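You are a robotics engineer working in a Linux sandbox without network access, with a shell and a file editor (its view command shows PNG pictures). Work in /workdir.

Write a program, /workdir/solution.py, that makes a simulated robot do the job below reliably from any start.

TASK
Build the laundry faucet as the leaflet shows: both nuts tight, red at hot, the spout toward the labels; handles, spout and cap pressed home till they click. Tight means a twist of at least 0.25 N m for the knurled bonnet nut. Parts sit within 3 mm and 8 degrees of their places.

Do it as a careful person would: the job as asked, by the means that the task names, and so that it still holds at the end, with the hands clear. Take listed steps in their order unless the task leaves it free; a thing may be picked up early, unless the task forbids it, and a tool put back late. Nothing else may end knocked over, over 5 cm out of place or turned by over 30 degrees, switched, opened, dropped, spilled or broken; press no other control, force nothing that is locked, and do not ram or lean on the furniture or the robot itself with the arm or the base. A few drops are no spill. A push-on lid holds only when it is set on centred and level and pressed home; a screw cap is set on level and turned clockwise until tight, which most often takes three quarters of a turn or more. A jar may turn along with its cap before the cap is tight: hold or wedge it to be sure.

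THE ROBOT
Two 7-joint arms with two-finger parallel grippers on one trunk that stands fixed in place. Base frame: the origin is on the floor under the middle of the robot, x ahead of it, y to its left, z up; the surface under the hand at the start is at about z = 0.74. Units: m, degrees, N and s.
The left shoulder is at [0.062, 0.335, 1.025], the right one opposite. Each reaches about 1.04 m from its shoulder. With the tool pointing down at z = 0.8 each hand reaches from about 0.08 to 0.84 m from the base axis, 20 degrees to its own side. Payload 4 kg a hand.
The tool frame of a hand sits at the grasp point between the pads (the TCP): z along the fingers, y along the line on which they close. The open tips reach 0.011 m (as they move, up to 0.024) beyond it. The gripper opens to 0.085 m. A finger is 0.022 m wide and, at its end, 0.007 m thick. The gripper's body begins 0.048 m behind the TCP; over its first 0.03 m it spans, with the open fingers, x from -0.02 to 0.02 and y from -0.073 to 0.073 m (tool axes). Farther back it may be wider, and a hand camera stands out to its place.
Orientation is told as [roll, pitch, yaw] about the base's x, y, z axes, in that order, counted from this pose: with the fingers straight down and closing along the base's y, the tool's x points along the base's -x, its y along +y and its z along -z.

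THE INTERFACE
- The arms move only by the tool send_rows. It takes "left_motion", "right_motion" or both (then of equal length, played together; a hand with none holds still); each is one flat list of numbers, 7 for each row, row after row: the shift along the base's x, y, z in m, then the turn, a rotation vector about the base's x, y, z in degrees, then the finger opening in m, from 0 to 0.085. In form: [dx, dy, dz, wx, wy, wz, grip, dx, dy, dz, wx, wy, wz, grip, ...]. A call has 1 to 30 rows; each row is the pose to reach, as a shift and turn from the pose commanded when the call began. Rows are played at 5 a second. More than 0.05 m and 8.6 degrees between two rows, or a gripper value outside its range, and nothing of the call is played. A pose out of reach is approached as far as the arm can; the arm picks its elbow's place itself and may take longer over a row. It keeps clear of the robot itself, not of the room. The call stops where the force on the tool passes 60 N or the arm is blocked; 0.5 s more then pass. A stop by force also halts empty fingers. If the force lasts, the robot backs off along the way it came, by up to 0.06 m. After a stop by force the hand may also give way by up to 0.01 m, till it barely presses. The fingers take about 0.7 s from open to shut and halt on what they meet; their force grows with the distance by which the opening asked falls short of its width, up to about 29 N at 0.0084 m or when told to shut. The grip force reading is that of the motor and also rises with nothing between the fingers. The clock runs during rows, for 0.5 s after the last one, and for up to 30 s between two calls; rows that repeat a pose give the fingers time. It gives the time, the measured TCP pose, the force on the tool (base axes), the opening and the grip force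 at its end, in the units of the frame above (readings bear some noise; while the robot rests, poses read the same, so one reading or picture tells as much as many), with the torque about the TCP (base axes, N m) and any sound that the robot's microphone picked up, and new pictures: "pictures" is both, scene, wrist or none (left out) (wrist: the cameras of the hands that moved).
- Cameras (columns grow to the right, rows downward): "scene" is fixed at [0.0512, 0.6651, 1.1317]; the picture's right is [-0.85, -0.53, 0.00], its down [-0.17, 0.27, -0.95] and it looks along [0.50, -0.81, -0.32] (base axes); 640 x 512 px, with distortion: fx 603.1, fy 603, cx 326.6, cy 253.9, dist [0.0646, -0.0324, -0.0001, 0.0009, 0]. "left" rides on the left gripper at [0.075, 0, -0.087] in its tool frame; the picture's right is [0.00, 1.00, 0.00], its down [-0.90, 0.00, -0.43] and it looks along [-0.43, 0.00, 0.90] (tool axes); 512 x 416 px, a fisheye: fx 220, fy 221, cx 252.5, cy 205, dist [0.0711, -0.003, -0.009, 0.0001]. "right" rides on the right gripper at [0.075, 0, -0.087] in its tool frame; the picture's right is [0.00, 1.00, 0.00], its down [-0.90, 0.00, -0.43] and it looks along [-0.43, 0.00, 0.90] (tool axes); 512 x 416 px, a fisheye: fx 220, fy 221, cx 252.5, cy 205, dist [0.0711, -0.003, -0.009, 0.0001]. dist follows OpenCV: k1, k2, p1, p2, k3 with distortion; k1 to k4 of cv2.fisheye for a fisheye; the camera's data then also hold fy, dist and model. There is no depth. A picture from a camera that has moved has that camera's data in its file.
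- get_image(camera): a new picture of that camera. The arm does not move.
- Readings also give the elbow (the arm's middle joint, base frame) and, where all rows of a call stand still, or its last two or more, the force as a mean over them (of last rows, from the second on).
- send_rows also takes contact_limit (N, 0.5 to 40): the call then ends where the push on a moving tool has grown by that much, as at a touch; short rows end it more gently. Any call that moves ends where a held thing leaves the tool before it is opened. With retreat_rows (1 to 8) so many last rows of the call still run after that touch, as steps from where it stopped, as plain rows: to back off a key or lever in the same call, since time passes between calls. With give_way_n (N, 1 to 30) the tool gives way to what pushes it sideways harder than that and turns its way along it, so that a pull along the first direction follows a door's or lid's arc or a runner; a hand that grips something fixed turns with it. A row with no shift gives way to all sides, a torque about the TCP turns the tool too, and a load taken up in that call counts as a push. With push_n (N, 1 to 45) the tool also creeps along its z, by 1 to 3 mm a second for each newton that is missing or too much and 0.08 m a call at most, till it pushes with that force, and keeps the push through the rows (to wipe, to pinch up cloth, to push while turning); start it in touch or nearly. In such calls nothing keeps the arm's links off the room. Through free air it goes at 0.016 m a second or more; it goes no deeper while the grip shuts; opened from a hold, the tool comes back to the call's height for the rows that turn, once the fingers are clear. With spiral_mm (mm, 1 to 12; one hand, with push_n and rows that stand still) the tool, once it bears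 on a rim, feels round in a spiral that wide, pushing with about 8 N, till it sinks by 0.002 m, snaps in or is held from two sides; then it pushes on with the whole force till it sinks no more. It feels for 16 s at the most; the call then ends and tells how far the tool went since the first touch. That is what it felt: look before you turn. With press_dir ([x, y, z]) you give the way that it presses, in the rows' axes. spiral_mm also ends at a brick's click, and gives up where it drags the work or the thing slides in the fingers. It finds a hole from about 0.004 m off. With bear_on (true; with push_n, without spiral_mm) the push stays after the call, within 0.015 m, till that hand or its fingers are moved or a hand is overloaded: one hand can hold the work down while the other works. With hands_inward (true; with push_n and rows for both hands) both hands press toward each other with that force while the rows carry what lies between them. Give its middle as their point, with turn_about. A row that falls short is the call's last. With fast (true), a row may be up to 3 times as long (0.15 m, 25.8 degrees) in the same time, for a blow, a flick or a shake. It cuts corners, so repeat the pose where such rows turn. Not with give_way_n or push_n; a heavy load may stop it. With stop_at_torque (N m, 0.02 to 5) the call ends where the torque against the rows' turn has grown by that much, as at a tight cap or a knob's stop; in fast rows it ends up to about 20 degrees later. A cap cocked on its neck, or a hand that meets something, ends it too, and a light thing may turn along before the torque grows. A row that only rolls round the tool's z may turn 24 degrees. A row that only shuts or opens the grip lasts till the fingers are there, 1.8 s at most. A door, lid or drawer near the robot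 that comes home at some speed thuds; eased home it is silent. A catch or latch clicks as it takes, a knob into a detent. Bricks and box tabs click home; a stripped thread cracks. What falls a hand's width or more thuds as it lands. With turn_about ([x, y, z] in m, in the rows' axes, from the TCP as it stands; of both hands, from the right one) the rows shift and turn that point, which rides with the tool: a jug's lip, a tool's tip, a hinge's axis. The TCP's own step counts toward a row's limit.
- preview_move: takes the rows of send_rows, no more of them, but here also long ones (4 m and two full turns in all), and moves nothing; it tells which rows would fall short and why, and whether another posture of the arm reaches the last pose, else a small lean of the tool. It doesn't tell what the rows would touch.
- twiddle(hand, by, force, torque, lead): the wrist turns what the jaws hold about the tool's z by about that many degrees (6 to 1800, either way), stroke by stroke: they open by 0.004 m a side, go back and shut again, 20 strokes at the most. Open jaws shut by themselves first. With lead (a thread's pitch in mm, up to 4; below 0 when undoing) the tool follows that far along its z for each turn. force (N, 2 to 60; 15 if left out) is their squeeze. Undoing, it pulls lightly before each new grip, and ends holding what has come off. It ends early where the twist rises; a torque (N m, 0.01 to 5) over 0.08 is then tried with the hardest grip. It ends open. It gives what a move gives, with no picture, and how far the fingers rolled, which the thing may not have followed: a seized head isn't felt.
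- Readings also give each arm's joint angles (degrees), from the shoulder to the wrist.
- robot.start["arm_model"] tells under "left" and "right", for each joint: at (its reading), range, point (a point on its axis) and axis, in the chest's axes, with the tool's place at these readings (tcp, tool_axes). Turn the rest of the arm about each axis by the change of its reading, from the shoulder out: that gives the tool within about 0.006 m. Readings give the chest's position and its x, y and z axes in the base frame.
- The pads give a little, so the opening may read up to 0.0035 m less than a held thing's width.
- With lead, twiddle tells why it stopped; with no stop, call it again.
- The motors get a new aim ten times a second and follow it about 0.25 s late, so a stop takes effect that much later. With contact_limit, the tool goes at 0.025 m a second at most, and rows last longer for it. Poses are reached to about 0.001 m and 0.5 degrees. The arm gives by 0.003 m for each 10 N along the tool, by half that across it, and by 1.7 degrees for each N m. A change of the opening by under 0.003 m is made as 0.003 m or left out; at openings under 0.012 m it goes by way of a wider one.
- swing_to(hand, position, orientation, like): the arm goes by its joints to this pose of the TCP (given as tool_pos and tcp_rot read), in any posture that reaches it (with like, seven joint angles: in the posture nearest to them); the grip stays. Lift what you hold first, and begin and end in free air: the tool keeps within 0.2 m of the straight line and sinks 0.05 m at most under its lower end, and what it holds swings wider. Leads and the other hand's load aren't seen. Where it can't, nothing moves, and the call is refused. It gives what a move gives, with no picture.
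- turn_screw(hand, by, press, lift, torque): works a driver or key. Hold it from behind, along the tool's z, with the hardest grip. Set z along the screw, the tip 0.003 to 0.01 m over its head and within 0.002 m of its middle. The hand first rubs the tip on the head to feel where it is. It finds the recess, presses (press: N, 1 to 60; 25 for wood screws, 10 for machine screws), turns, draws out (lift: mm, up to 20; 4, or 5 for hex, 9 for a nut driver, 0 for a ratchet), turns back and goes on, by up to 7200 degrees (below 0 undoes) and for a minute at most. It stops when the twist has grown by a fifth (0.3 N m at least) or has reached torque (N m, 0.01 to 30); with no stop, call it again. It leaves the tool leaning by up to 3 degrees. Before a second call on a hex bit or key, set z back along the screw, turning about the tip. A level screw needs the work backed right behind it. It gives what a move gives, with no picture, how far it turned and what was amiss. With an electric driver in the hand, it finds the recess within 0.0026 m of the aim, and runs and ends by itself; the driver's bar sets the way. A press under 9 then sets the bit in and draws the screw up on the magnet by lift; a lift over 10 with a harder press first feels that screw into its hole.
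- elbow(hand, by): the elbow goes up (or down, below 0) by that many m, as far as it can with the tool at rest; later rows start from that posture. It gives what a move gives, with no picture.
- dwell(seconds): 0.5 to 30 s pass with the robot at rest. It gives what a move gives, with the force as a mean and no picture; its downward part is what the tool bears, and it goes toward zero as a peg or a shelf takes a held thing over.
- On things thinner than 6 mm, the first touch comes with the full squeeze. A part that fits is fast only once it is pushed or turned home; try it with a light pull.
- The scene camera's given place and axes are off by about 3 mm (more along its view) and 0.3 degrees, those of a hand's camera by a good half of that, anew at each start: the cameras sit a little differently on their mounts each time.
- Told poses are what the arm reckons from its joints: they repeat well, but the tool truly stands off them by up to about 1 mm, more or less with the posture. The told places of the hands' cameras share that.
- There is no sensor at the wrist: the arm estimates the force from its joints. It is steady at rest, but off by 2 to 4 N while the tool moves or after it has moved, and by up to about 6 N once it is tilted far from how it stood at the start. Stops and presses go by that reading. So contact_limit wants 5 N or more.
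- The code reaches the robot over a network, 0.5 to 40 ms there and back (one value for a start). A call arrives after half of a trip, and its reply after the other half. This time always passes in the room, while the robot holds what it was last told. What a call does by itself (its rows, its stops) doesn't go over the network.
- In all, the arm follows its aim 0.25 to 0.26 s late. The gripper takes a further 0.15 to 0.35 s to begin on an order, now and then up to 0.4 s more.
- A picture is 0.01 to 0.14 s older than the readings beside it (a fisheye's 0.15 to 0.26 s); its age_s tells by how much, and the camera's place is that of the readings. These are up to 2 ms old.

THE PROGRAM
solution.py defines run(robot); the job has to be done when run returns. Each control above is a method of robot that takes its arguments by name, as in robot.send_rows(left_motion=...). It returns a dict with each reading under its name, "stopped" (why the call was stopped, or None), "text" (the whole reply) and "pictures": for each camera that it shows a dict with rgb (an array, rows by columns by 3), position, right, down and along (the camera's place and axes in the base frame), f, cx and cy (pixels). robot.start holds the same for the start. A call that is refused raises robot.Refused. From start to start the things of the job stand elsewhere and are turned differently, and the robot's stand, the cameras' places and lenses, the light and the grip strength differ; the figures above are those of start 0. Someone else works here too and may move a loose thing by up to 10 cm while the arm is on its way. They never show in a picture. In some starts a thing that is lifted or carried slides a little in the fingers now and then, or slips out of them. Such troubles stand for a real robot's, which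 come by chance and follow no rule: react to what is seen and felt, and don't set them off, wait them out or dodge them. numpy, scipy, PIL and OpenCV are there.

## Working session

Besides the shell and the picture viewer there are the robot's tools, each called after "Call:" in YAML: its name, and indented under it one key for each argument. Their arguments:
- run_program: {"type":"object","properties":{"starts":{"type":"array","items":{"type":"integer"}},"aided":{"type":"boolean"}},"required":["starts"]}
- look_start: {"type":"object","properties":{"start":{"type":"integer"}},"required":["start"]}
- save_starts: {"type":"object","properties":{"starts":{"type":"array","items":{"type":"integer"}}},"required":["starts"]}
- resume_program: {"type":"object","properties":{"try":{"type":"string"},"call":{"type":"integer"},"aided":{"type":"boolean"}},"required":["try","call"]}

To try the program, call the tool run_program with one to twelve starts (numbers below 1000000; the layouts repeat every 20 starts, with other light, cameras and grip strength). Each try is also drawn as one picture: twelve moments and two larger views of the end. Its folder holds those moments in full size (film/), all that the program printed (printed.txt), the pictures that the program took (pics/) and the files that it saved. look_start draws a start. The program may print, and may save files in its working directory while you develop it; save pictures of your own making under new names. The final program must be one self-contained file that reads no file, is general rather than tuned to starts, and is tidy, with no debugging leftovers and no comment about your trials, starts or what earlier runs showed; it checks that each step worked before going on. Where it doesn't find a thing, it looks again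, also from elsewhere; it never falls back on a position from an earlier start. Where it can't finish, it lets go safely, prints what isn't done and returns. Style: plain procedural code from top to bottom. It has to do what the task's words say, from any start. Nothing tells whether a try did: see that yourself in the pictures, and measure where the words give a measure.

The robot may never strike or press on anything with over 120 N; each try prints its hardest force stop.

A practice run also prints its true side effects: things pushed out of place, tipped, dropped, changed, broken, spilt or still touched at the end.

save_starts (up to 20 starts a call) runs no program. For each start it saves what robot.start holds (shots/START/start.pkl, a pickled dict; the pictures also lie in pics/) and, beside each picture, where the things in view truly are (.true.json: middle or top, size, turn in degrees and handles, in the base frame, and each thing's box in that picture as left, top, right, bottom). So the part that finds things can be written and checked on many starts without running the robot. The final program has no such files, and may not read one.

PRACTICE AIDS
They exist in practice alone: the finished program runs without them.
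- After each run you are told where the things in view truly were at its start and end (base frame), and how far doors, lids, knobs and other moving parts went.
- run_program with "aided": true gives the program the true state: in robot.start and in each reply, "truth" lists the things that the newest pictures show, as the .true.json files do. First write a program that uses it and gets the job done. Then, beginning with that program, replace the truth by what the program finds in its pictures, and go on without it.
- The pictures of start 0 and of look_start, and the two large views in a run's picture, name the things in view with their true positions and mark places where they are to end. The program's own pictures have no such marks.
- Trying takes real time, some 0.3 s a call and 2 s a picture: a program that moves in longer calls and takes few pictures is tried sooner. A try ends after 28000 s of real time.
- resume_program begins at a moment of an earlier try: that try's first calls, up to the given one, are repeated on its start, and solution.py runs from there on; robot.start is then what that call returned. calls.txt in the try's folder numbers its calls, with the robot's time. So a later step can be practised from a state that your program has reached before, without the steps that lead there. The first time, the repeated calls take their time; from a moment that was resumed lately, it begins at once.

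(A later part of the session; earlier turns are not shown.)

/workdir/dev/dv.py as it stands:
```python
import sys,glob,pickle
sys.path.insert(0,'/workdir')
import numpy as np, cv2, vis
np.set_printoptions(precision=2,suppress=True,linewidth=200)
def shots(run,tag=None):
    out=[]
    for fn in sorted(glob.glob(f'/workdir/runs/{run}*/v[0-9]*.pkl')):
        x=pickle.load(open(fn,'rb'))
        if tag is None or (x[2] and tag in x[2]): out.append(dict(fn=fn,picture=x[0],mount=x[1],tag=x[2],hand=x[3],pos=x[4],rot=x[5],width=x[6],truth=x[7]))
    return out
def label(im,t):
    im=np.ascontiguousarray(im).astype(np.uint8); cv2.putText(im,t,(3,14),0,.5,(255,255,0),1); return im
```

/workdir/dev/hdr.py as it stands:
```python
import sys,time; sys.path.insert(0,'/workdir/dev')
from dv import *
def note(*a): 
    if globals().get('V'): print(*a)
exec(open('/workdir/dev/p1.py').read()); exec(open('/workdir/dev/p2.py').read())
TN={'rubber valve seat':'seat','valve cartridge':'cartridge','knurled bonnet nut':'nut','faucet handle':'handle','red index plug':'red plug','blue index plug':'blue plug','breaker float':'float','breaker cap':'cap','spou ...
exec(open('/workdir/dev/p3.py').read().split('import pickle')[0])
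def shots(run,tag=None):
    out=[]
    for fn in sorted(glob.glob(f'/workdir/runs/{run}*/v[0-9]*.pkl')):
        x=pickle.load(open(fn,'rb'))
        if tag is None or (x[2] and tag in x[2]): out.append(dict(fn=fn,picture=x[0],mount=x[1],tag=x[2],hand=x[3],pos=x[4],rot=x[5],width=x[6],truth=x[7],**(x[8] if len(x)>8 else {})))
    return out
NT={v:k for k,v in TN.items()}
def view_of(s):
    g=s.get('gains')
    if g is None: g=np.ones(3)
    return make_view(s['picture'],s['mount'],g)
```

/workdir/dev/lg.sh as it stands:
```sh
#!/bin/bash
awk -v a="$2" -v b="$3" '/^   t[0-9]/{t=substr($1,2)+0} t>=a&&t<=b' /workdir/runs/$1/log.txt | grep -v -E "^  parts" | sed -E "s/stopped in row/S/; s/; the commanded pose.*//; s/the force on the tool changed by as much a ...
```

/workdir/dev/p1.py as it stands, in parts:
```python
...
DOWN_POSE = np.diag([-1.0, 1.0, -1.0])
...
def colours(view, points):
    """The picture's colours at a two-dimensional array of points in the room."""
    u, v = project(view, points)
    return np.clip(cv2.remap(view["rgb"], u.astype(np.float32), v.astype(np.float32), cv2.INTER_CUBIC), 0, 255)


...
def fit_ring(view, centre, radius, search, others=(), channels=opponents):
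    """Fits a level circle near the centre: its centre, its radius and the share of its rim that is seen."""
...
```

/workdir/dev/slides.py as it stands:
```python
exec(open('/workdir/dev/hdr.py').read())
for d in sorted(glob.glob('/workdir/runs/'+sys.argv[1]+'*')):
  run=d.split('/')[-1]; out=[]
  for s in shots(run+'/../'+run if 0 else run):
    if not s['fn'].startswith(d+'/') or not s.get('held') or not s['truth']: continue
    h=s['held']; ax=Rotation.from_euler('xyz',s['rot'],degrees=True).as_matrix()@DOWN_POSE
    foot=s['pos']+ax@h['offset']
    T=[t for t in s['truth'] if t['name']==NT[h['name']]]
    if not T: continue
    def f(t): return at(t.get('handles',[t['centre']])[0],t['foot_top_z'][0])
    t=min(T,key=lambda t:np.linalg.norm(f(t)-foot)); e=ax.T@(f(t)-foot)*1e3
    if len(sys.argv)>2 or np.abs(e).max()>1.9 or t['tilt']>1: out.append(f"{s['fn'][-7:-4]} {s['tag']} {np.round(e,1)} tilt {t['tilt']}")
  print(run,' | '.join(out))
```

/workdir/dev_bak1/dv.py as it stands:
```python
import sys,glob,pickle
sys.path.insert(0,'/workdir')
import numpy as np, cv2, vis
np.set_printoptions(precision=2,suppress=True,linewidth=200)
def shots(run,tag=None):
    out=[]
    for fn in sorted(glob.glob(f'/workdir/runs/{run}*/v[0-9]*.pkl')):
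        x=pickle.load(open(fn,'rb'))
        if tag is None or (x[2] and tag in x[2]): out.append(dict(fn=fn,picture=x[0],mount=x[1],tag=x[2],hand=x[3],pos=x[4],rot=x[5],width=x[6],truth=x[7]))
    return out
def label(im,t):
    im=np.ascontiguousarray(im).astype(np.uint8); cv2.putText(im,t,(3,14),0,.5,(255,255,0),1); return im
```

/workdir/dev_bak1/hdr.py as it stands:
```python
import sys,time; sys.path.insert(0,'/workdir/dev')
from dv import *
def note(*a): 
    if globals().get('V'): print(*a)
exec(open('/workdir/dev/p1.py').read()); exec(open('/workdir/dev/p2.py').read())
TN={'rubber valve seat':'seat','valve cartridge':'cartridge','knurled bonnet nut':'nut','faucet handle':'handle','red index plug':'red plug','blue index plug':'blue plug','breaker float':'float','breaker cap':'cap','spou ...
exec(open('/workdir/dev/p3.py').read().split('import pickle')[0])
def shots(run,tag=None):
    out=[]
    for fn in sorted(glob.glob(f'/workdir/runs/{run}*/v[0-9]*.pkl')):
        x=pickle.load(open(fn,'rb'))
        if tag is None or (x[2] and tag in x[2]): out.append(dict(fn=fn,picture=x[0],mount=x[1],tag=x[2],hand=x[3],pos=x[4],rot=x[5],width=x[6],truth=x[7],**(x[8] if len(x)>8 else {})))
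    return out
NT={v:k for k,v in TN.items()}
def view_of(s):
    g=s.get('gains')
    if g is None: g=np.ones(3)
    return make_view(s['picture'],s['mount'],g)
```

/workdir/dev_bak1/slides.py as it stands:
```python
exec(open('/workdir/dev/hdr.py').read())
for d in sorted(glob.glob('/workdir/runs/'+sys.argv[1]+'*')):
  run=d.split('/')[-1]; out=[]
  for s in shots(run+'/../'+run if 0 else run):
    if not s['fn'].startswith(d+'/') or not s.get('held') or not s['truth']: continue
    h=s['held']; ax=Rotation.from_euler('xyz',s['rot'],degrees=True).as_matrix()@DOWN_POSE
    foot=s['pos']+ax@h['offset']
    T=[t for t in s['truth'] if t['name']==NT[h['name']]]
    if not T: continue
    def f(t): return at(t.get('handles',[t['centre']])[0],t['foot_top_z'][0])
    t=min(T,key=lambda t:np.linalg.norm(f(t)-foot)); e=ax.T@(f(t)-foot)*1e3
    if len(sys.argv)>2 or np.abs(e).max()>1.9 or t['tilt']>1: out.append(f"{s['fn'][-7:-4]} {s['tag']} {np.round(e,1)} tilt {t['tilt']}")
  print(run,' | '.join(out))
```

```bash
cd /workdir; awk '/STEP spout/{f=1} f' runs/016_start150/log.txt | grep -v -E "^  parts" | sed -E "s/stopped in row/S/; s/; the commanded pose.*//; s/the force on the tool changed by as much as was asked/TOUCH/; s/\([a-z]+ hand\): //; s/'contact_limit'/CL/; s/  +/ /g" | cut -c1-200 | sed -n 1,75p
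```

```text
STEP spout middle 0
 t699.1 r [451.6 -48.9 910.7] e [-0.8 -0.4 -0.3] [0.0, 0.0, -164.2] F [0.0, 0.2, -1.6] w 0.0 23.0 
 t702.0 r [ 557.7 -576.7 910.7] e [ 0.8 0. -0.3] [-0.1, 0.4, -90.1] F [0.3, 1.1, -1.0] w 0.044 0.0 
 t703.6 r [ 557.1 -576.2 859.6] e [ 0.2 0.5 -0.4] [-0.1, 0.0, -90.1] F [0.1, 0.3, -0.4] w 0.044 0.1 
 shot 90 spout close
 measure spout [ 0.5561 -0.5029 0.828 ] d [-0.8 -1.2] dr -0.01 share 1.0 True
 tube 183.0 0.2628084719181061
 t704.8 r [ 556.8 -576.7 910.9] e [-0.1 -0. -0.1] [0.0, 0.0, -90.1] F [-1.4, -0.7, -1.2] w 0.044 0.1 
 t707.8 r [ 555.9 -538.1 911. ] e [ -0.2 -35.2 0. ] [-0.3, 0.1, 177.5] F [-0.5, -0.8, -1.4] w 0.044 0.0 
 t710.5 r [ 556.8 -502.9 911. ] e [0.7 0. 0. ] [-0.2, 0.2, 93.0] F [0.4, -0.9, -0.4] w 0.044 0.1 
 t711.8 r [ 556.2 -502.8 857.7] e [ 0.1 0.1 -0.2] [0.0, 0.1, 93.1] F [0.8, 0.9, -1.4] w 0.044 0.0 
 shot 91 spout hover
 hover spout [-0.5 -1. ] 7.43 0.73
 t713.6 r [ 555.8 -502.8 836.9] e [-0.3 0.1 -0.4] [0.0, 0.1, 93.1] F [-0.8, 0.9, -0.6] w 0.044 0.0 {CL: 8} 
 t715.0 r [ 555.9 -503.2 838.2] e [-0.2 -0.3 0.9] [0.0, 0.1, 93.1] F [-1.6, -0.7, 1.7] w 0.024 31.4 
 shot 92 spout lifted
 t716.5 r [ 555.6 -502.7 980.6] e [-0.5 0.2 0.3] [-0.1, 0.1, 93.1] F [0.1, 0.1, -2.7] w 0.024 32.1 
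 t720.3 r [331. -81.9 980.5] e [-0.1 0.3 0.2] [-0.1, -0.4, -164.7] F [-0.2, 0.4, -1.6] w 0.024 31.6 
 shot 93 spout aim
 body [ 0.4037 -0.0625 15.3088] True 0.83
 mark [-0.13 0.22] -0.11 0.91
 t721.4 r [403.9 -61.8 979.8] e [ 0.1 0.4 -0.5] [0.2, 0.1, -164.7] F [-0.1, -0.8, -2.2] w 0.024 31.8 
 t722.7 r [404.5 -61.9 923.8] e [0.7 0.3 0.1] [0.1, 0.1, -164.7] F [-0.8, 0.4, -2.2] w 0.024 31.9 
 shot 94 spout above
 above 0.45 [ 0.4035 -0.0623 0.808 ] askew -4.5
 t723.7 r [403.4 -61.8 980.4] e [-0.5 0.4 0.1] [0.1, 0.1, -164.7] F [-0.5, -0.1, -2.5] w 0.024 32.0 
 t725.0 r [333.3 -87.6 980.2] e [ 0.2 0.3 -0.1] [0.1, 0.0, -160.2] F [-0.2, -0.6, -2.2] w 0.024 32.0 
 shot 95 spout aim
 body [ 0.4039 -0.0618 15.3775] True 0.76
 mark [ 0.32 -0.26] 0.01 0.86
 t726.1 r [404.9 -62.2 979.8] e [ 0.5 -0.2 -0.5] [0.1, -0.1, -160.3] F [0.6, 0.4, -2.9] w 0.024 31.8 
 t727.4 r [404.1 -62.9 924.3] e [-0.3 -0.9 0.6] [0.1, 0.0, -160.2] F [-0.1, -0.4, -1.7] w 0.024 31.5 
 shot 96 spout above
 above 0.39 [ 0.4042 -0.0621 0.808 ] askew 0.0
 t728.2 r [405. -61.2 923.6] e [ 0.3 0. -0.2] [0.2, 0.0, -160.2] F [-0.1, -0.7, -1.8] w 0.024 31.9 
 t730.6 r [405.1 -60.8 909. ] e [ 0.4 0.4 29. ] [0.1, 0.0, -160.2] F [0.9, 0.2, -2.0] w 0.024 32.2 {CL: 6.0} S 9 TOUCH
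 FOOT spout 0.8148 True
 t747.8 r [405.5 -59. 906.7] e [ 0.8 2.2 -2.3] [0.2, -0.1, -159.7] F [0.7, -3.2, 7.6] w 0.0232 31.9 {'push_n': 8, 'spiral_mm': 3} the right tool went since the first touch: [0.0003, 0.0017, -0.002]
 FOOT after spiral spout 0.8125
 t748.9 r [404.1 -58.2 976.5] e [-1.4 0.8 -3.8] [-0.3, 0.2, -160.4] F [0.3, 0.2, -3.5] w 0.0232 31.7 
 t752.2 r [ 556. -502.6 979.8] e [-0.1 0.3 -0.5] [-0.1, -0.2, 92.9] F [0.7, 0.8, -3.5] w 0.0232 32.0 
 t754.2 r [ 556.2 -502.9 872.6] e [0.1 0. 0.3] [0.1, 0.1, 93.0] F [0.0, 0.7, -2.7] w 0.0232 32.3 
 t756.8 r [ 556.9 -503. 858.1] e [ 0.8 -0.1 26.8] [0.1, 0.0, 93.0] F [-0.1, 0.2, -0.3] w 0.0232 32.5 {CL: 6.0} S 10 TOUCH
 t758.1 r [ 556.7 -503. 858.2] e [ 0.6 -0.1 0.1] [0.1, 0.1, 93.0] F [0.0, 0.0, 0.1] w 0.0436 0.1 
 t759.1 r [ 555.9 -503. 911. ] e [-0.2 -0.1 0. ] [0.1, 0.1, 92.9] F [-0.4, 0.2, -1.1] w 0.044 0.0 
STEP spout middle 1
 t762.0 r [ 556.7 -541.6 952.2] e [ -0.2 36.4 -37.8] [0.2, 0.1, -174.5] F [-0.1, 0.1, -0.7] w 0.044 0.0 
 t765.2 r [ 557.5 -578.1 990. ] e [ 0.6 -0.1 0. ] [0.0, -0.1, -90.0] F [0.0, 0.6, -1.2] w 0.044 0.1 
 shot 97 spout survey
 t766.7 r [ 548.1 -572.9 910.9] e [ 0.6 -0.2 -0.1] [0.1, -0.2, -90.0] F [0.6, 1.0, -0.5] w 0.044 0.0 
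 t768.2 r [ 547.1 -572.4 859.7] e [-0.4 0.3 -0.3] [0.1, -0.1, -90.0] F [0.9, 0.2, 0.0] w 0.0436 0.0 
 shot 98 spout close
 measure spout [ 0.5488 -0.4993 0.828 ] d [ 1.3 -1.6] dr 0.8 share 0.51 True
 t769.3 r [ 547.1 -573.2 911.1] e [-0.3 -0.5 0.1] [0.1, -0.2, -90.0] F [0.3, 0.8, -0.5] w 0.044 0.1 
 t770.6 r [ 454.1 -581.8 910.8] e [-0.4 -0.1 -0.2] [0.2, -0.1, -90.0] F [-0.8, 0.8, -0.5] w 0.044 0.1 
 t772.1 r [ 454.5 -581.4 860.1] e [0. 0.3 0.1] [0.1, -0.1, -90.0] F [1.1, 0.3, -0.1] w 0.0436 0.1 
 shot 99 spout close
 measure spout [ 0.4473 -0.5123 0.828 ] d [-7.2 -5.6] dr 0.02 share 0.43 False
 t773.3 r [ 454.1 -582. 911.1] e [-0.4 -0.3 0.1] [0.1, -0.1, -90.0] F [0.8, 0.7, -1.1] w 0.0436 0.0 
 t775.0 r [ 403.9 -436.4 989.7] e [ 0. 0.4 -0.3] [0.0, 0.1, -90.0] F [-0.5, 0.4, -0.5] w 0.044 0.0 
 shot 100 spout survey
 t776.9 r [ 426.3 -556.7 910.7] e [ 0. -0.4 -0.3] [0.0, 0.3, -90.1] F [-0.3, -0.6, 0.0] w 0.044 0.0 
 t778.4 r [ 426.3 -556.2 859.6] e [ 0. 0.1 -0.4] [0.0, 0.1, -90.0] F [0.2, -0.4, 0.1] w 0.0436 0.1 
 shot 101 spout close
 measure spout [ 0.4194 -0.4801 0.828 ] d [-6.8 1.2] dr -0.25 share 0.22 False
 t779.5 r [ 426.4 -556.5 911.3] e [ 0.1 -0.2 0.3] [0.1, 0.1, -90.0] F [1.3, 1.4, -1.1] w 0.044 0.0 
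 t782.1 r [ 403.9 -216.9 990. ] e [ 0. -0.1 0. ] [0.1, 0.0, -90.0] F [0.7, 0.0, -1.3] w 0.0436 0.0 
 shot 102 spout survey
 t784.9 r [ 503.5 -495.2 989.6] e [-0.4 -0.2 -0.4] [0.0, 0.1, -90.0] F [0.4, -0.4, -1.3] w 0.0436 0.0 
 shot 103 spout survey
 t787.3 r [ 303.7 -494.5 990. ] e [-0.2 0.5 0. ] [0.0, 0.1, -90.0] F [0.3, 0.1, -1.5] w 0.044 0.1 
 shot 104 spout survey
 t790.4 r [ 561.7 -577.3 911.7] e [-0.3 0.1 0.7] [0.0, 0.1, -90.0] F [-0.4, 0.1, 0.0] w 0.0436 0.0 
 t792.7 r [ 561.7 -577.4 860.4] e [-0.3 0. 0.4] [0.0, 0.1, -90.0] F [1.3, 1.0, 0.0] w 0.044 0.0 
 shot 105 spout close
```

```bash
cd /workdir; cat > dev/t_x.py <<'E'
exec(open('/workdir/dev/hdr.py').read())
run,tag=sys.argv[1:3]
ims=[]
for s in shots(run,tag):
    T=[t for t in (s['truth'] or []) if t['name']==NT[tag]]
    h=s.get('held'); ax=Rotation.from_euler('xyz',s['rot'],degrees=True).as_matrix()@DOWN_POSE
    print(s['fn'][-7:-4],s['tag'],s['pos'],s['rot'],s['width'],'foot',None if not h else np.round(s['pos']+ax@h['offset'],4),[{k:t[k] for k in t if k in('centre','yaw','tilt','foot_top_z','handles','axes','up')} for t in T])
    if len(ims)<8: ims.append(np.asarray(s['picture']['rgb']))
while len(ims)<8: ims.append(ims[0]*0)
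from PIL import Image
Image.fromarray(np.vstack([np.hstack(ims[2:5]),np.hstack(ims[5:8])])).save('/workdir/dev/o.png')
E
python3 dev/t_x.py 016_start150 spout | head -10; python3 dev/slides.py 016 | sed -E 's/[0-9]+ seat [a-z]+ \[[^]]*\] tilt [0-9] ?\|? ?//g'
```

```text
090 spout close [ 0.56 -0.58  0.86] [ -0.1   0.  -90.1] 0.044 foot None [{'centre': [0.493, -0.506, 0.786], 'yaw': -88.0, 'tilt': 0, 'foot_top_z': [0.744, 0.828], 'handles': [[0.555, -0.503, 0.794]]}]
091 spout hover [ 0.56 -0.5   0.86] [ 0.   0.1 93.1] 0.044 foot None [{'centre': [0.493, -0.506, 0.786], 'yaw': -88.0, 'tilt': 0, 'foot_top_z': [0.744, 0.828], 'handles': [[0.555, -0.503, 0.794]]}]
092 spout lifted [ 0.56 -0.5   0.84] [ 0.   0.1 93.1] 0.024 foot [ 0.56 -0.5   0.74] [{'centre': [0.494, -0.506, 0.786], 'yaw': -88.0, 'tilt': 0, 'foot_top_z': [0.744, 0.828], 'handles': [[0.556, -0.504, 0.794]]}]
093 spout aim [ 0.33 -0.08  0.98] [  -0.1   -0.4 -164.7] 0.024 foot [ 0.33 -0.08  0.89] [{'centre': [0.344, -0.142, 0.923], 'yaw': 10.0, 'tilt': 3, 'foot_top_z': [0.878, 0.967], 'handles': [[0.332, -0.081, 0.932]]}]
094 spout above [ 0.4  -0.06  0.92] [   0.1    0.1 -164.7] 0.024 foot [ 0.4  -0.06  0.83] [{'centre': [0.417, -0.122, 0.866], 'yaw': 10.0, 'tilt': 4, 'foot_top_z': [0.822, 0.91], 'handles': [[0.406, -0.061, 0.875]]}]
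095 spout aim [ 0.33 -0.09  0.98] [   0.1    0.  -160.2] 0.024 foot [ 0.33 -0.09  0.89] [{'centre': [0.351, -0.147, 0.923], 'yaw': 15.0, 'tilt': 4, 'foot_top_z': [0.879, 0.967], 'handles': [[0.335, -0.087, 0.932]]}]
096 spout above [ 0.4  -0.06  0.92] [   0.1    0.  -160.2] 0.024 foot [ 0.4  -0.06  0.83] [{'centre': [0.422, -0.122, 0.867], 'yaw': 15.0, 'tilt': 4, 'foot_top_z': [0.823, 0.911], 'handles': [[0.406, -0.062, 0.876]]}]
097 spout survey [ 0.56 -0.58  0.99] [  0.   -0.1 -90. ] 0.044 foot None [{'centre': [0.504, -0.493, 0.782], 'yaw': -103.0, 'tilt': 21, 'foot_top_z': [0.714, 0.849], 'handles': [[0.559, -0.504, 0.811]]}]
098 spout close [ 0.55 -0.57  0.86] [  0.1  -0.1 -90. ] 0.0436 foot None [{'centre': [0.504, -0.493, 0.782], 'yaw': -103.0, 'tilt': 21, 'foot_top_z': [0.714, 0.849], 'handles': [[0.559, -0.504, 0.811]]}]
099 spout close [ 0.45 -0.58  0.86] [  0.1  -0.1 -90. ] 0.0436 foot None [{'centre': [0.504, -0.493, 0.782], 'yaw': -103.0, 'tilt': 21, 'foot_top_z': [0.714, 0.849], 'handles': [[0.559, -0.504, 0.811]]}]
016_start140 
016_start143 
016_start144 
016_start145 
016_start146 
016_start147 096 spout aim [-0.   0.9  5.6] tilt 2 | 097 spout above [-0.2  0.8  5.3] tilt 1 | 098 spout aim [-1.  1.  8.] tilt 2 | 099 spout above [-1.   0.8  7.6] tilt 2 | 100 spout aim [-0.6  0.7  7.8] tilt 2 | 101 spout above [-0.9  0.9  7.5] tilt 2
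016_start148 076 handle above [2.1 0.4 0.1] tilt 0 | 080 red plug lifted [-1.9 -0.1 -0. ] tilt 0
016_start149 059 collar above [-2.1  0.3 -0.1] tilt 0
016_start150 093 spout aim [ 2.2 -0.4  8.3] tilt 3 | 094 spout above [ 1.8 -0.6  7.6] tilt 4 | 095 spout aim [ 2.1 -0.2  7. ] tilt 4 | 096 spout above [ 2.4 -0.4  7.1] tilt 4
016_start156 073 handle aim [ 0.4 -0.3  8. ] tilt 2 | 074 handle above [-0.1 -0.5  8.4] tilt 2
016_start158 063 handle aim [0.3 0.4 8.9] tilt 1 | 064 handle above [ 0.3 -0.2  8.5] tilt 1 | 096 spout aim [ 1.  -0.5  7.8] tilt 2 | 097 spout above [ 1.7 -1.   7.1] tilt 2
016_start159 090 spout lifted [ 2. -0.  0.] tilt 0 | 091 spout aim [1.9 0.  0.6] tilt 0
```

View /workdir/dev/o.png

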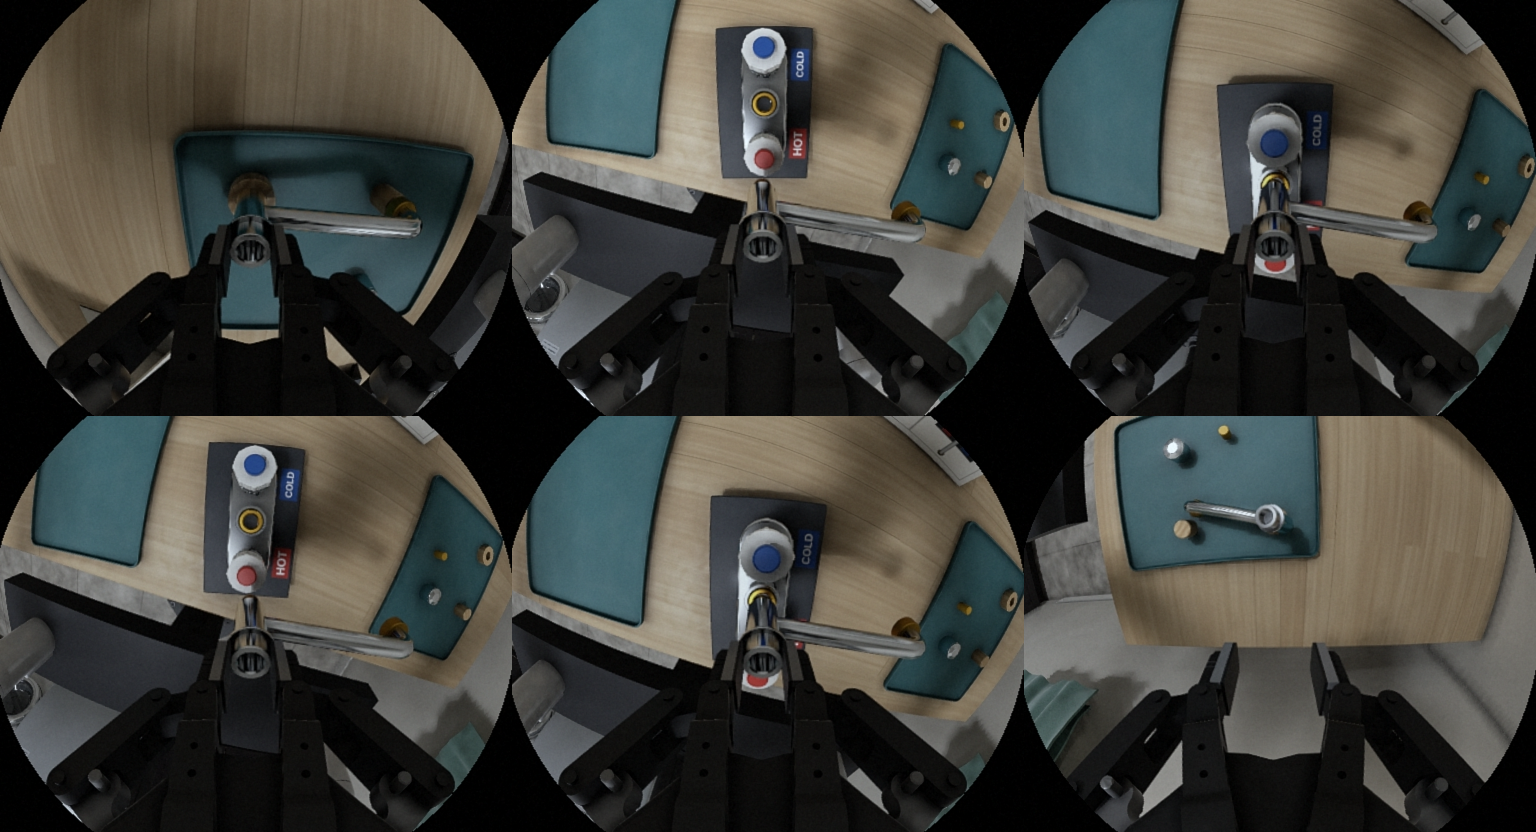

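```bash
cd /workdir; f(){ awk -v a="$2" -v b="$3" '$0~a{f=1} f&&$0~b{exit} f' runs/$1/log.txt | grep -v -E "^  parts" | sed -E "s/stopped in row/S/; s/; the commanded pose.*//; s/the force on the tool changed by as much as was asked/TOUCH/; s/\([a-z]+ hand\): //; s/'contact_limit'/CL/; s/  +/ /g" | cut -c1-220 | grep -E "STEP|FOOT|CL|push|TOP|check"; }; echo 156; f 016_start156 "STEP handle" "STEP red"; echo 158; f 016_start158 "STEP handle hot" "STEP handle cold"; f 016_start158 "STEP spout" "direction"; echo 147; f 016_start147 "STEP spout" "direction"; echo 136; f 015_start136 "STEP spout" "direction"; echo 128; f 015_start128 "STEP spout" "direction"; grep -h "FOOT spout" runs/01[456]*/log.txt | awk '{print $3}' | tr '\n' ' '
```

```text
156
STEP handle hot 0
 t592.5 l [664.3 211.4 776.5] e [-0.1 -0.2 -0.2] [0.0, 0.1, 90.0] F [-0.8, 1.4, 0.4] w 0.0566 0.1 {CL: 8} 
 t602.9 l [602. 16.1 869. ] e [ 0.3 -0.6 15.3] [-0.1, 0.2, 87.3] F [-0.9, 2.3, 1.0] w 0.0374 30.7 {CL: 6.0} S 13 TOUCH
 FOOT handle 0.8362 True
 t620.0 l [602.9 16.6 868.2] e [ 1.2 -0.1 -0.8] [0.6, 0.6, 86.9] F [-5.0, -0.4, 10.7] w 0.0374 30.9 {'push_n': 8, 'spiral_mm': 3} the left tool went since the first touch: [0.0008, 0.0005, -0.0004]
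 FOOT after spiral handle 0.8354
 t629.2 l [663.8 212.2 784.9] e [-0.5 0.3 14.2] [0.0, 0.0, 90.1] F [-1.2, -0.5, 1.7] w 0.0374 30.7 {CL: 6.0} S 16 TOUCH
STEP handle hot 1
 t640.6 l [663.2 212.5 776.2] e [-0. 0.1 -0.5] [0.1, 0.0, 90.0] F [-0.5, 0.2, -1.5] w 0.0577 0.1 {CL: 8} 
 t652.7 l [602.2 16.1 860.6] e [0.7 0.3 6.9] [0.1, 0.1, 87.3] F [-1.0, 0.5, 1.4] w 0.0374 31.5 {CL: 6.0} S 16 TOUCH
 FOOT handle 0.828 True
 t655.6 l [602.4 16.1 859.3] e [ 0.9 0.3 18.7] [-0.2, 0.3, 87.4] F [-1.8, 1.3, 1.3] w 0.0374 31.4 {CL: 24} heard: snap S 11 TOUCH
 shot 80 handle check
 check handle [0.5 0.5] 0.09 0.79 True
STEP handle cold 0
 t668.5 l [672.3 296.9 776.1] e [ 0. 0.3 -0.6] [0.1, -0.1, 89.9] F [0.7, -1.0, -0.3] w 0.0577 0.3 {CL: 8} 
 t680.1 l [597.5 -84.9 860.7] e [0.4 0. 7. ] [0.0, 0.2, 87.5] F [-1.0, 0.4, 1.4] w 0.0374 31.1 {CL: 6.0} S 16 TOUCH
 FOOT handle 0.8284 True
 t683.1 l [597.3 -85. 859.5] e [ 0.2 -0.1 18.8] [-0.2, 0.4, 87.5] F [-2.7, 0.9, 2.3] w 0.0374 31.9 {CL: 24} heard: snap S 11 TOUCH
 shot 86 handle check
 check handle [-0.1 0.4] 0.14 0.8 True
158
STEP handle hot 0
 t550.7 l [702.2 180.7 776.6] e [ 0.4 -0.2 -0.1] [-0.2, 0.1, 89.9] F [0.2, -0.6, 0.2] w 0.0562 0.0 {CL: 8} 
 t561.0 l [ 534.8 -113.5 869.3] e [-0.3 0.2 15.6] [-0.1, 0.1, 69.1] F [-0.4, 0.4, 0.3] w 0.0374 42.2 {CL: 6.0} S 13 TOUCH
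 FOOT handle 0.8368 True
 t568.6 l [ 533.3 -112.7 869.1] e [-1.8 1. -0.2] [-1.5, 0.6, 68.7] F [0.8, -1.0, 0.3] w 0.0374 41.9 {'push_n': 8, 'spiral_mm': 3} the left tool went since the first touch: [-0.0018, 0.001, 0.0004] S 4 it sank and bears a
 FOOT after spiral handle 0.8366
 t579.3 l [702. 181.6 785.1] e [ 0.3 0.5 14.4] [-0.1, 0.0, 90.0] F [-1.0, -0.6, 0.5] w 0.0371 41.1 {CL: 6.0} S 17 TOUCH
STEP handle hot 1
 t592.0 l [701.8 182.3 775.8] e [ 0. -0.1 -0.9] [0.2, -0.1, 90.0] F [0.2, 1.0, 0.9] w 0.0572 0.0 {CL: 8} 
 t603.5 l [ 533.8 -113.2 861. ] e [ 0.4 -0.3 7.3] [0.0, 0.0, 69.0] F [0.6, 0.4, 0.3] w 0.0371 44.0 {CL: 6.0} S 17 TOUCH
 FOOT handle 0.8282 True
 t606.6 l [ 534.3 -113.4 859.8] e [ 0.9 -0.5 18.8] [-0.4, 0.1, 69.2] F [1.1, -0.8, -1.4] w 0.0371 43.8 {CL: 24} heard: snap S 11 TOUCH
 shot 70 handle check
 check handle [0.3 0.4] 0.11 0.74 True
STEP spout middle 0
 t723.1 r [ 673.3 -401.3 836.7] e [ 0.1 -0.5 -0.6] [0.1, 0.0, 89.8] F [0.0, 0.2, -0.2] w 0.0439 0.0 {CL: 8} 
 t737.2 r [552.3 -67.9 893.1] e [-0.2 -0.4 13.1] [0.1, 0.2, -122.6] F [-2.1, 0.6, -1.4] w 0.0241 43.3 {CL: 6.0} S 15 TOUCH
 FOOT spout 0.7986 True
 t740.4 r [552.1 -65.3 886.8] e [-0.4 2.2 16.7] [0.3, 0.4, -122.3] F [0.5, 2.3, -4.5] w 0.0241 43.4 {CL: 28} heard: snap S 12 TOUCH
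 shot 98 spout check
 check spout [0.1 0.2] -0.07 1.0 True
147
STEP spout middle 0
 t694.3 r [ 639.2 -397.6 836.4] e [ 0.2 -0.3 -0.9] [0.0, 0.2, -93.1] F [0.6, 0.2, 0.7] w 0.0439 0.0 {CL: 8} 
 t715.8 r [565.3 -27.9 892.8] e [ 0.3 0.5 12.8] [-0.2, 0.1, -148.1] F [1.5, 2.0, -2.0] w 0.0235 40.5 {CL: 6.0} S 16 TOUCH
 FOOT spout 0.7982 True
 t718.7 r [567. -26.9 886.6] e [ 2. 1.5 16.8] [0.1, 0.7, -147.7] F [-2.6, -1.2, 22.4] w 0.0235 41.0 {CL: 28} heard: snap
 shot 102 spout check
 check spout [0. 0.2] -0.08 1.0 True
136
STEP spout middle 0
 t716.9 r [ 639.7 -423.3 837. ] e [-0.3 -0.1 -0.3] [0.1, 0.1, -87.6] F [0.7, -1.3, -1.4] w 0.044 0.1 {CL: 8} 
 t728.4 r [600.9 -35.5 907.2] e [-0.5 0.3 27.2] [-0.1, -0.1, -93.5] F [-2.8, 0.4, -2.9] w 0.0241 27.6 {CL: 6.0} S 10 TOUCH
 FOOT spout 0.8122 True
 t731.4 r [601.2 -35. 892.8] e [ -0.2 0.8 -14.4] [-0.4, 0.1, -93.5] F [-1.2, 2.2, -0.1] w 0.0241 27.6 {'push_n': 8, 'spiral_mm': 3} the right tool went since the first touch: [0.0004, 0.0006, -0.0142] S 4 it sank and bea
 FOOT after spiral spout 0.7978
 t734.3 r [601. -33.9 886.8] e [-0.2 1.1 17. ] [-0.1, 0.5, -93.5] F [-8.3, -2.5, 23.6] w 0.0241 27.6 {CL: 28} heard: snap
 shot 96 spout check
 check spout [ 0.2 -0. ] -0.19 1.0 True
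128
STEP spout middle 0
 t774.7 r [ 674.4 -312.1 837.1] e [ 0.1 0.4 -0.2] [-0.2, 0.1, -87.2] F [-1.4, 0.4, 1.2] w 0.044 0.1 {CL: 8} 
 t786.9 r [582.6 62.8 892.1] e [ 0.1 0.4 12.1] [-0.3, 0.1, -157.9] F [-0.6, 1.1, 1.6] w 0.0239 25.9 {CL: 6.0} S 17 TOUCH
 FOOT spout 0.7977 True
 t789.8 r [583.9 64.4 886.8] e [ 1.4 2. 17.7] [-0.3, 0.9, -157.8] F [-3.6, -0.4, 23.6] w 0.0239 26.3 {CL: 28} heard: snap
 shot 102 spout check
 check spout [-0.2 0.2] -0.03 1.0 True
0.7933 0.7937 0.7935 0.7936 0.7938 0.7939 0.7938 0.7935 0.7937 0.8081 0.7938 0.7936 0.7961 0.7938 0.7935 0.7937 0.8079 0.7937 0.7934 0.81 0.7977 0.8122 0.7934 0.7936 0.7936 0.7939 0.7935 0.7982 0.7938 0.7935 0.8148 0.7939 0.7986 0.8101 
```

```bash
cd /workdir; cat > dev/t_x2.py <<'E'
exec(open('/workdir/dev/hdr.py').read())
from PIL import Image
rows=[]
for tag in ('spout aim','spout above'):
  ims=[]
  for run in ['016_start140','016_start150','016_start147','016_start158','016_start149','015_start136']:
    s=shots(run,tag)[-1]
    ims.append(cv2.resize(np.asarray(s['picture']['rgb'])[160:280,215:290],None,fx=3.5,fy=3.5,interpolation=cv2.INTER_CUBIC))
  rows.append(np.hstack(ims))
Image.fromarray(np.vstack(rows)).save('/workdir/dev/o.png')
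E
python3 dev/t_x2.py
```

```text
(no output)
```

View /workdir/dev/o.png

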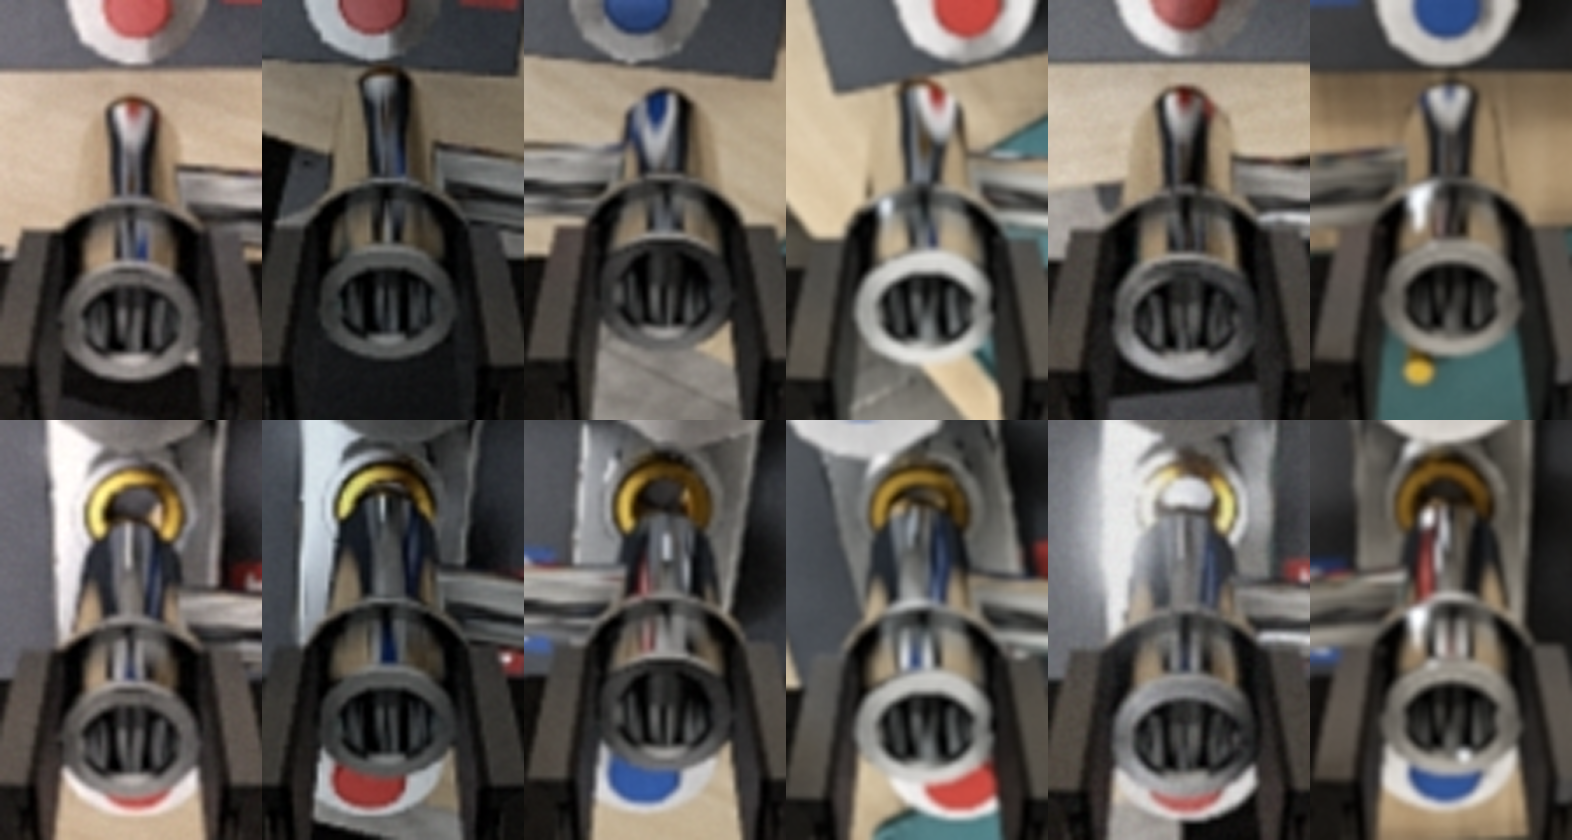

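```bash
cd /workdir; cat > dev/t_x3.py <<'E'
exec(open('/workdir/dev/hdr.py').read())
from PIL import Image
ims=[]
for d in sorted(glob.glob('/workdir/runs/01[456]*')):
    run=d.split('/')[-1]
    S=[s for s in shots(run,'spout') if s['fn'].startswith(d+'/') and s.get('held')]
    if not S: continue
    out=[]; ref=None
    for s in S:
        if s['tag'] not in('spout lifted','spout aim','spout above'): continue
        h=s['held']; ax=Rotation.from_euler('xyz',s['rot'],degrees=True).as_matrix()@DOWN_POSE
        foot=s['pos']+ax@h['offset']; v=view_of(s)
        top=foot+ax@[0,0,-.084]
        c,r,sh=fit_ring(v,top,.0115,.008,(.007,))
        e=ax.T@(c-top)
        t=[t for t in s['truth'] if t['name']=='swing spout'][0]
        tz=(foot[2]+.05-t['handles'][0][2])*1e3
        hh=v['origin'][2]-top[2]; sl=e[0]*hh/(.075-e[0])
        out.append(f"{s['tag'][6:]} {e[0]*1e3:.1f} {e[1]*1e3:.1f} r{r*1e3:.1f} sh{sh:.2f} s{sl*1e3:.1f}/{tz:.1f}")
        if s['tag']=='spout aim' and ref is None:
            ref=1
            base=foot+ax@[0,0,-.016+sl]
            xs=np.arange(.032,-.004,-.0002); ys=np.arange(-.015,.015,.0002)
            P=base+xs[:,None,None]*ax[:,0]+ys[None,:,None]*ax[:,1]
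            im=colours(v,P).astype(np.uint8).copy()
            cv2.circle(im,(75,160),62,(0,255,0),1); cv2.putText(im,run[2:3]+run[9:],(2,12),0,.45,(255,0,0),1)
            ims.append(im)
    print(run,' | '.join(out)[:200])
while len(ims)%9: ims.append(ims[0]*0)
Image.fromarray(np.vstack([np.hstack(ims[i:i+9]) for i in range(0,len(ims),9)])).save('/workdir/dev/o.png')
E
python3 dev/t_x3.py
```

```text
014_start100 lifted 0.6 -0.5 r11.7 sh0.51 s0.8/0.0 | aim 0.8 -0.8 r11.4 sh0.79 s1.0/-0.4 | above 1.4 -0.9 r11.2 sh0.77 s1.9/-0.1
014_start101 lifted 1.5 -0.5 r11.9 sh0.53 s2.0/-0.0 | aim 2.1 0.1 r11.2 sh0.77 s2.8/0.8 | above 2.8 -0.2 r11.8 sh0.59 s3.7/-0.1
014_start103 lifted 1.2 0.2 r11.9 sh0.68 s1.6/0.0 | aim 1.2 -0.4 r11.5 sh0.63 s1.6/0.1 | above 1.4 -0.3 r11.5 sh0.63 s1.9/-0.3
014_start104 lifted 0.3 0.2 r11.5 sh0.67 s0.4/0.0 | aim 0.5 1.0 r11.5 sh0.79 s0.6/-0.2 | above 0.6 0.7 r11.5 sh0.72 s0.7/-0.4
014_start105 lifted 1.3 0.2 r11.3 sh0.69 s1.7/0.0 | aim 2.6 0.1 r11.3 sh0.70 s3.4/0.0 | above 2.4 0.4 r11.3 sh0.66 s3.1/-0.2
014_start106 lifted 0.8 0.7 r11.5 sh0.63 s0.9/0.0 | aim 2.4 -0.7 r11.6 sh0.59 s3.1/0.6 | above 2.3 -0.5 r11.5 sh0.69 s3.0/0.7
014_start107 lifted 2.0 0.1 r11.8 sh0.63 s2.7/0.0 | aim 1.1 -1.0 r11.3 sh0.71 s1.4/0.0 | above 1.1 -0.8 r11.2 sh0.71 s1.5/0.2
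014_start116 lifted 1.2 0.5 r11.9 sh0.61 s1.6/0.0 | aim 0.5 0.3 r11.6 sh0.71 s0.6/0.4 | above 0.8 -0.1 r11.6 sh0.66 s1.0/0.3
014_start98 lifted 0.5 0.6 r11.5 sh0.56 s0.6/0.0 | aim -0.8 -0.5 r11.6 sh0.80 s-1.0/-0.3 | above -0.4 -0.8 r11.5 sh0.72 s-0.6/-0.5
014_start99 lifted 1.5 0.3 r11.6 sh0.63 s2.0/0.0 | aim 0.9 0.1 r11.7 sh0.72 s1.2/0.5 | above 1.0 0.1 r11.5 sh0.58 s1.2/0.5
015_start102 lifted 0.7 -0.6 r11.7 sh0.58 s0.8/0.0 | aim 0.0 0.1 r11.4 sh0.71 s0.0/0.8 | above -0.1 0.4 r11.5 sh0.60 s-0.1/0.3
015_start108 lifted 1.8 -0.1 r11.7 sh0.70 s2.3/0.0 | aim 1.0 -0.2 r11.7 sh0.54 s1.3/0.1 | above 1.0 -0.0 r11.7 sh0.54 s1.2/0.1
015_start109 lifted 0.7 -0.3 r11.4 sh0.61 s0.9/0.0 | aim 2.5 -0.4 r11.0 sh0.86 s3.3/2.1 | above 2.5 -0.9 r11.0 sh0.73 s3.2/2.5
015_start110 lifted 0.7 0.5 r11.8 sh0.66 s0.9/0.0 | aim -1.0 1.4 r11.6 sh0.60 s-1.2/0.4 | above -0.5 0.9 r11.7 sh0.60 s-0.6/-0.3
015_start111 lifted 1.4 0.7 r11.8 sh0.58 s1.8/0.0 | aim 1.0 0.0 r11.8 sh0.52 s1.3/0.1 | above 0.5 -0.1 r11.6 sh0.71 s0.7/-0.2
015_start112 lifted 1.9 0.7 r11.6 sh0.64 s2.5/0.0 | aim 1.5 -0.4 r11.4 sh0.73 s2.0/-0.8 | above 2.0 -0.4 r11.4 sh0.68 s2.6/0.0
015_start113 lifted 0.8 -0.4 r11.6 sh0.59 s1.0/-0.0 | aim 0.6 0.4 r11.4 sh0.70 s0.7/1.0 | above 0.8 0.6 r11.4 sh0.64 s1.1/0.2
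015_start114 lifted 1.4 -0.4 r11.4 sh0.71 s1.9/0.0 | aim 1.2 0.5 r11.3 sh0.84 s1.6/0.4 | above 1.0 0.3 r11.3 sh0.77 s1.3/-0.1
015_start115 lifted 1.6 0.6 r11.7 sh0.56 s2.1/-0.0 | aim 0.2 1.1 r12.1 sh0.53 s0.3/0.2 | above 0.7 0.8 r11.6 sh0.60 s0.9/-0.4
015_start117 lifted 0.8 -0.7 r11.6 sh0.61 s1.0/0.0 | aim 1.6 -0.9 r11.5 sh0.76 s2.1/0.4 | above 1.7 -0.2 r11.7 sh0.60 s2.3/-0.3
015_start128 lifted 1.3 -0.5 r11.7 sh0.58 s1.7/0.0 | aim 4.2 -0.0 r10.9 sh0.68 s5.9/3.9 | above 4.3 -0.0 r10.9 sh0.77 s6.0/4.5
015_start136 lifted 1.1 0.4 r11.7 sh0.46 s1.5/0.0 | aim 4.1 0.4 r11.2 sh0.84 s5.7/4.2 | above 3.7 0.3 r11.1 sh0.68 s5.1/3.9
016_start140 lifted 0.3 -0.2 r11.5 sh0.62 s0.4/-0.0 | aim 1.1 -0.7 r11.5 sh0.79 s1.4/0.0 | above 0.9 -0.4 r11.4 sh0.72 s1.2/-0.5
016_start143 lifted 0.6 -0.1 r11.6 sh0.54 s0.8/0.0 | aim -0.3 0.6 r11.5 sh0.71 s-0.3/0.1 | above -0.3 0.5 r11.4 sh0.73 s-0.3/-0.1
016_start144 lifted 1.4 -0.6 r11.7 sh0.63 s1.9/0.0 | aim 1.5 0.2 r11.9 sh0.58 s2.0/0.2 | above 1.1 -0.4 r11.5 sh0.68 s1.5/0.1
016_start145 lifted 1.9 -0.6 r11.9 sh0.54 s2.6/0.0 | aim 2.7 -0.8 r11.5 sh0.79 s3.7/0.6 | above 2.2 -0.9 r11.5 sh0.80 s3.1/-0.3
016_start146 lifted 1.4 0.3 r11.7 sh0.57 s1.8/0.0 | aim 0.8 -0.5 r11.4 sh0.73 s1.1/-0.2 | above 0.7 -0.5 r11.5 sh0.73 s0.9/-0.1
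016_start147 lifted 1.1 -0.7 r11.3 sh0.67 s1.4/0.0 | aim 4.1 3.6 r11.0 sh0.33 s5.7/3.6 | above 5.2 3.1 r11.3 sh0.39 s7.4/3.3 | aim 3.7 -0.2 r11.1 sh0.67 s5.2/5.0 | above 3.3 -0.2 r11.0 sh0.73 s4.5/4.6 | aim 3.6 -0
016_start148 lifted 0.8 0.7 r11.6 sh0.70 s1.0/0.0 | aim 1.3 -0.3 r11.5 sh0.86 s1.8/0.1 | above 1.5 -0.3 r11.4 sh0.78 s2.0/0.6
016_start149 lifted 0.7 0.0 r11.6 sh0.51 s0.9/0.0 | aim 0.4 -0.7 r11.5 sh0.74 s0.5/0.0 | above 1.0 -0.5 r11.8 sh0.76 s1.2/-0.4
016_start150 lifted 0.3 0.2 r11.4 sh0.61 s0.3/-0.0 | aim 4.5 0.2 r10.8 sh0.76 s6.1/4.3 | above 4.0 0.2 r10.8 sh0.77 s5.5/4.6 | aim 4.3 0.6 r10.8 sh0.83 s5.9/4.0 | above 4.4 0.1 r10.8 sh0.82 s5.9/4.1
016_start156 lifted 0.4 1.0 r11.8 sh0.69 s0.6/0.0 | aim 0.4 0.8 r11.7 sh0.71 s0.5/0.3 | above 0.4 0.9 r11.7 sh0.71 s0.5/0.0
016_start158 lifted 0.7 -0.1 r11.5 sh0.61 s0.9/0.0 | aim 4.8 -0.5 r10.9 sh0.81 s6.6/4.8 | above 4.8 -0.7 r11.0 sh0.76 s6.5/5.1
016_start159 lifted 1.3 -0.2 r11.4 sh0.64 s1.7/0.0 | aim 1.3 0.0 r11.4 sh0.64 s1.7/-0.4 | above 1.1 0.1 r11.5 sh0.63 s1.4/-0.0
```

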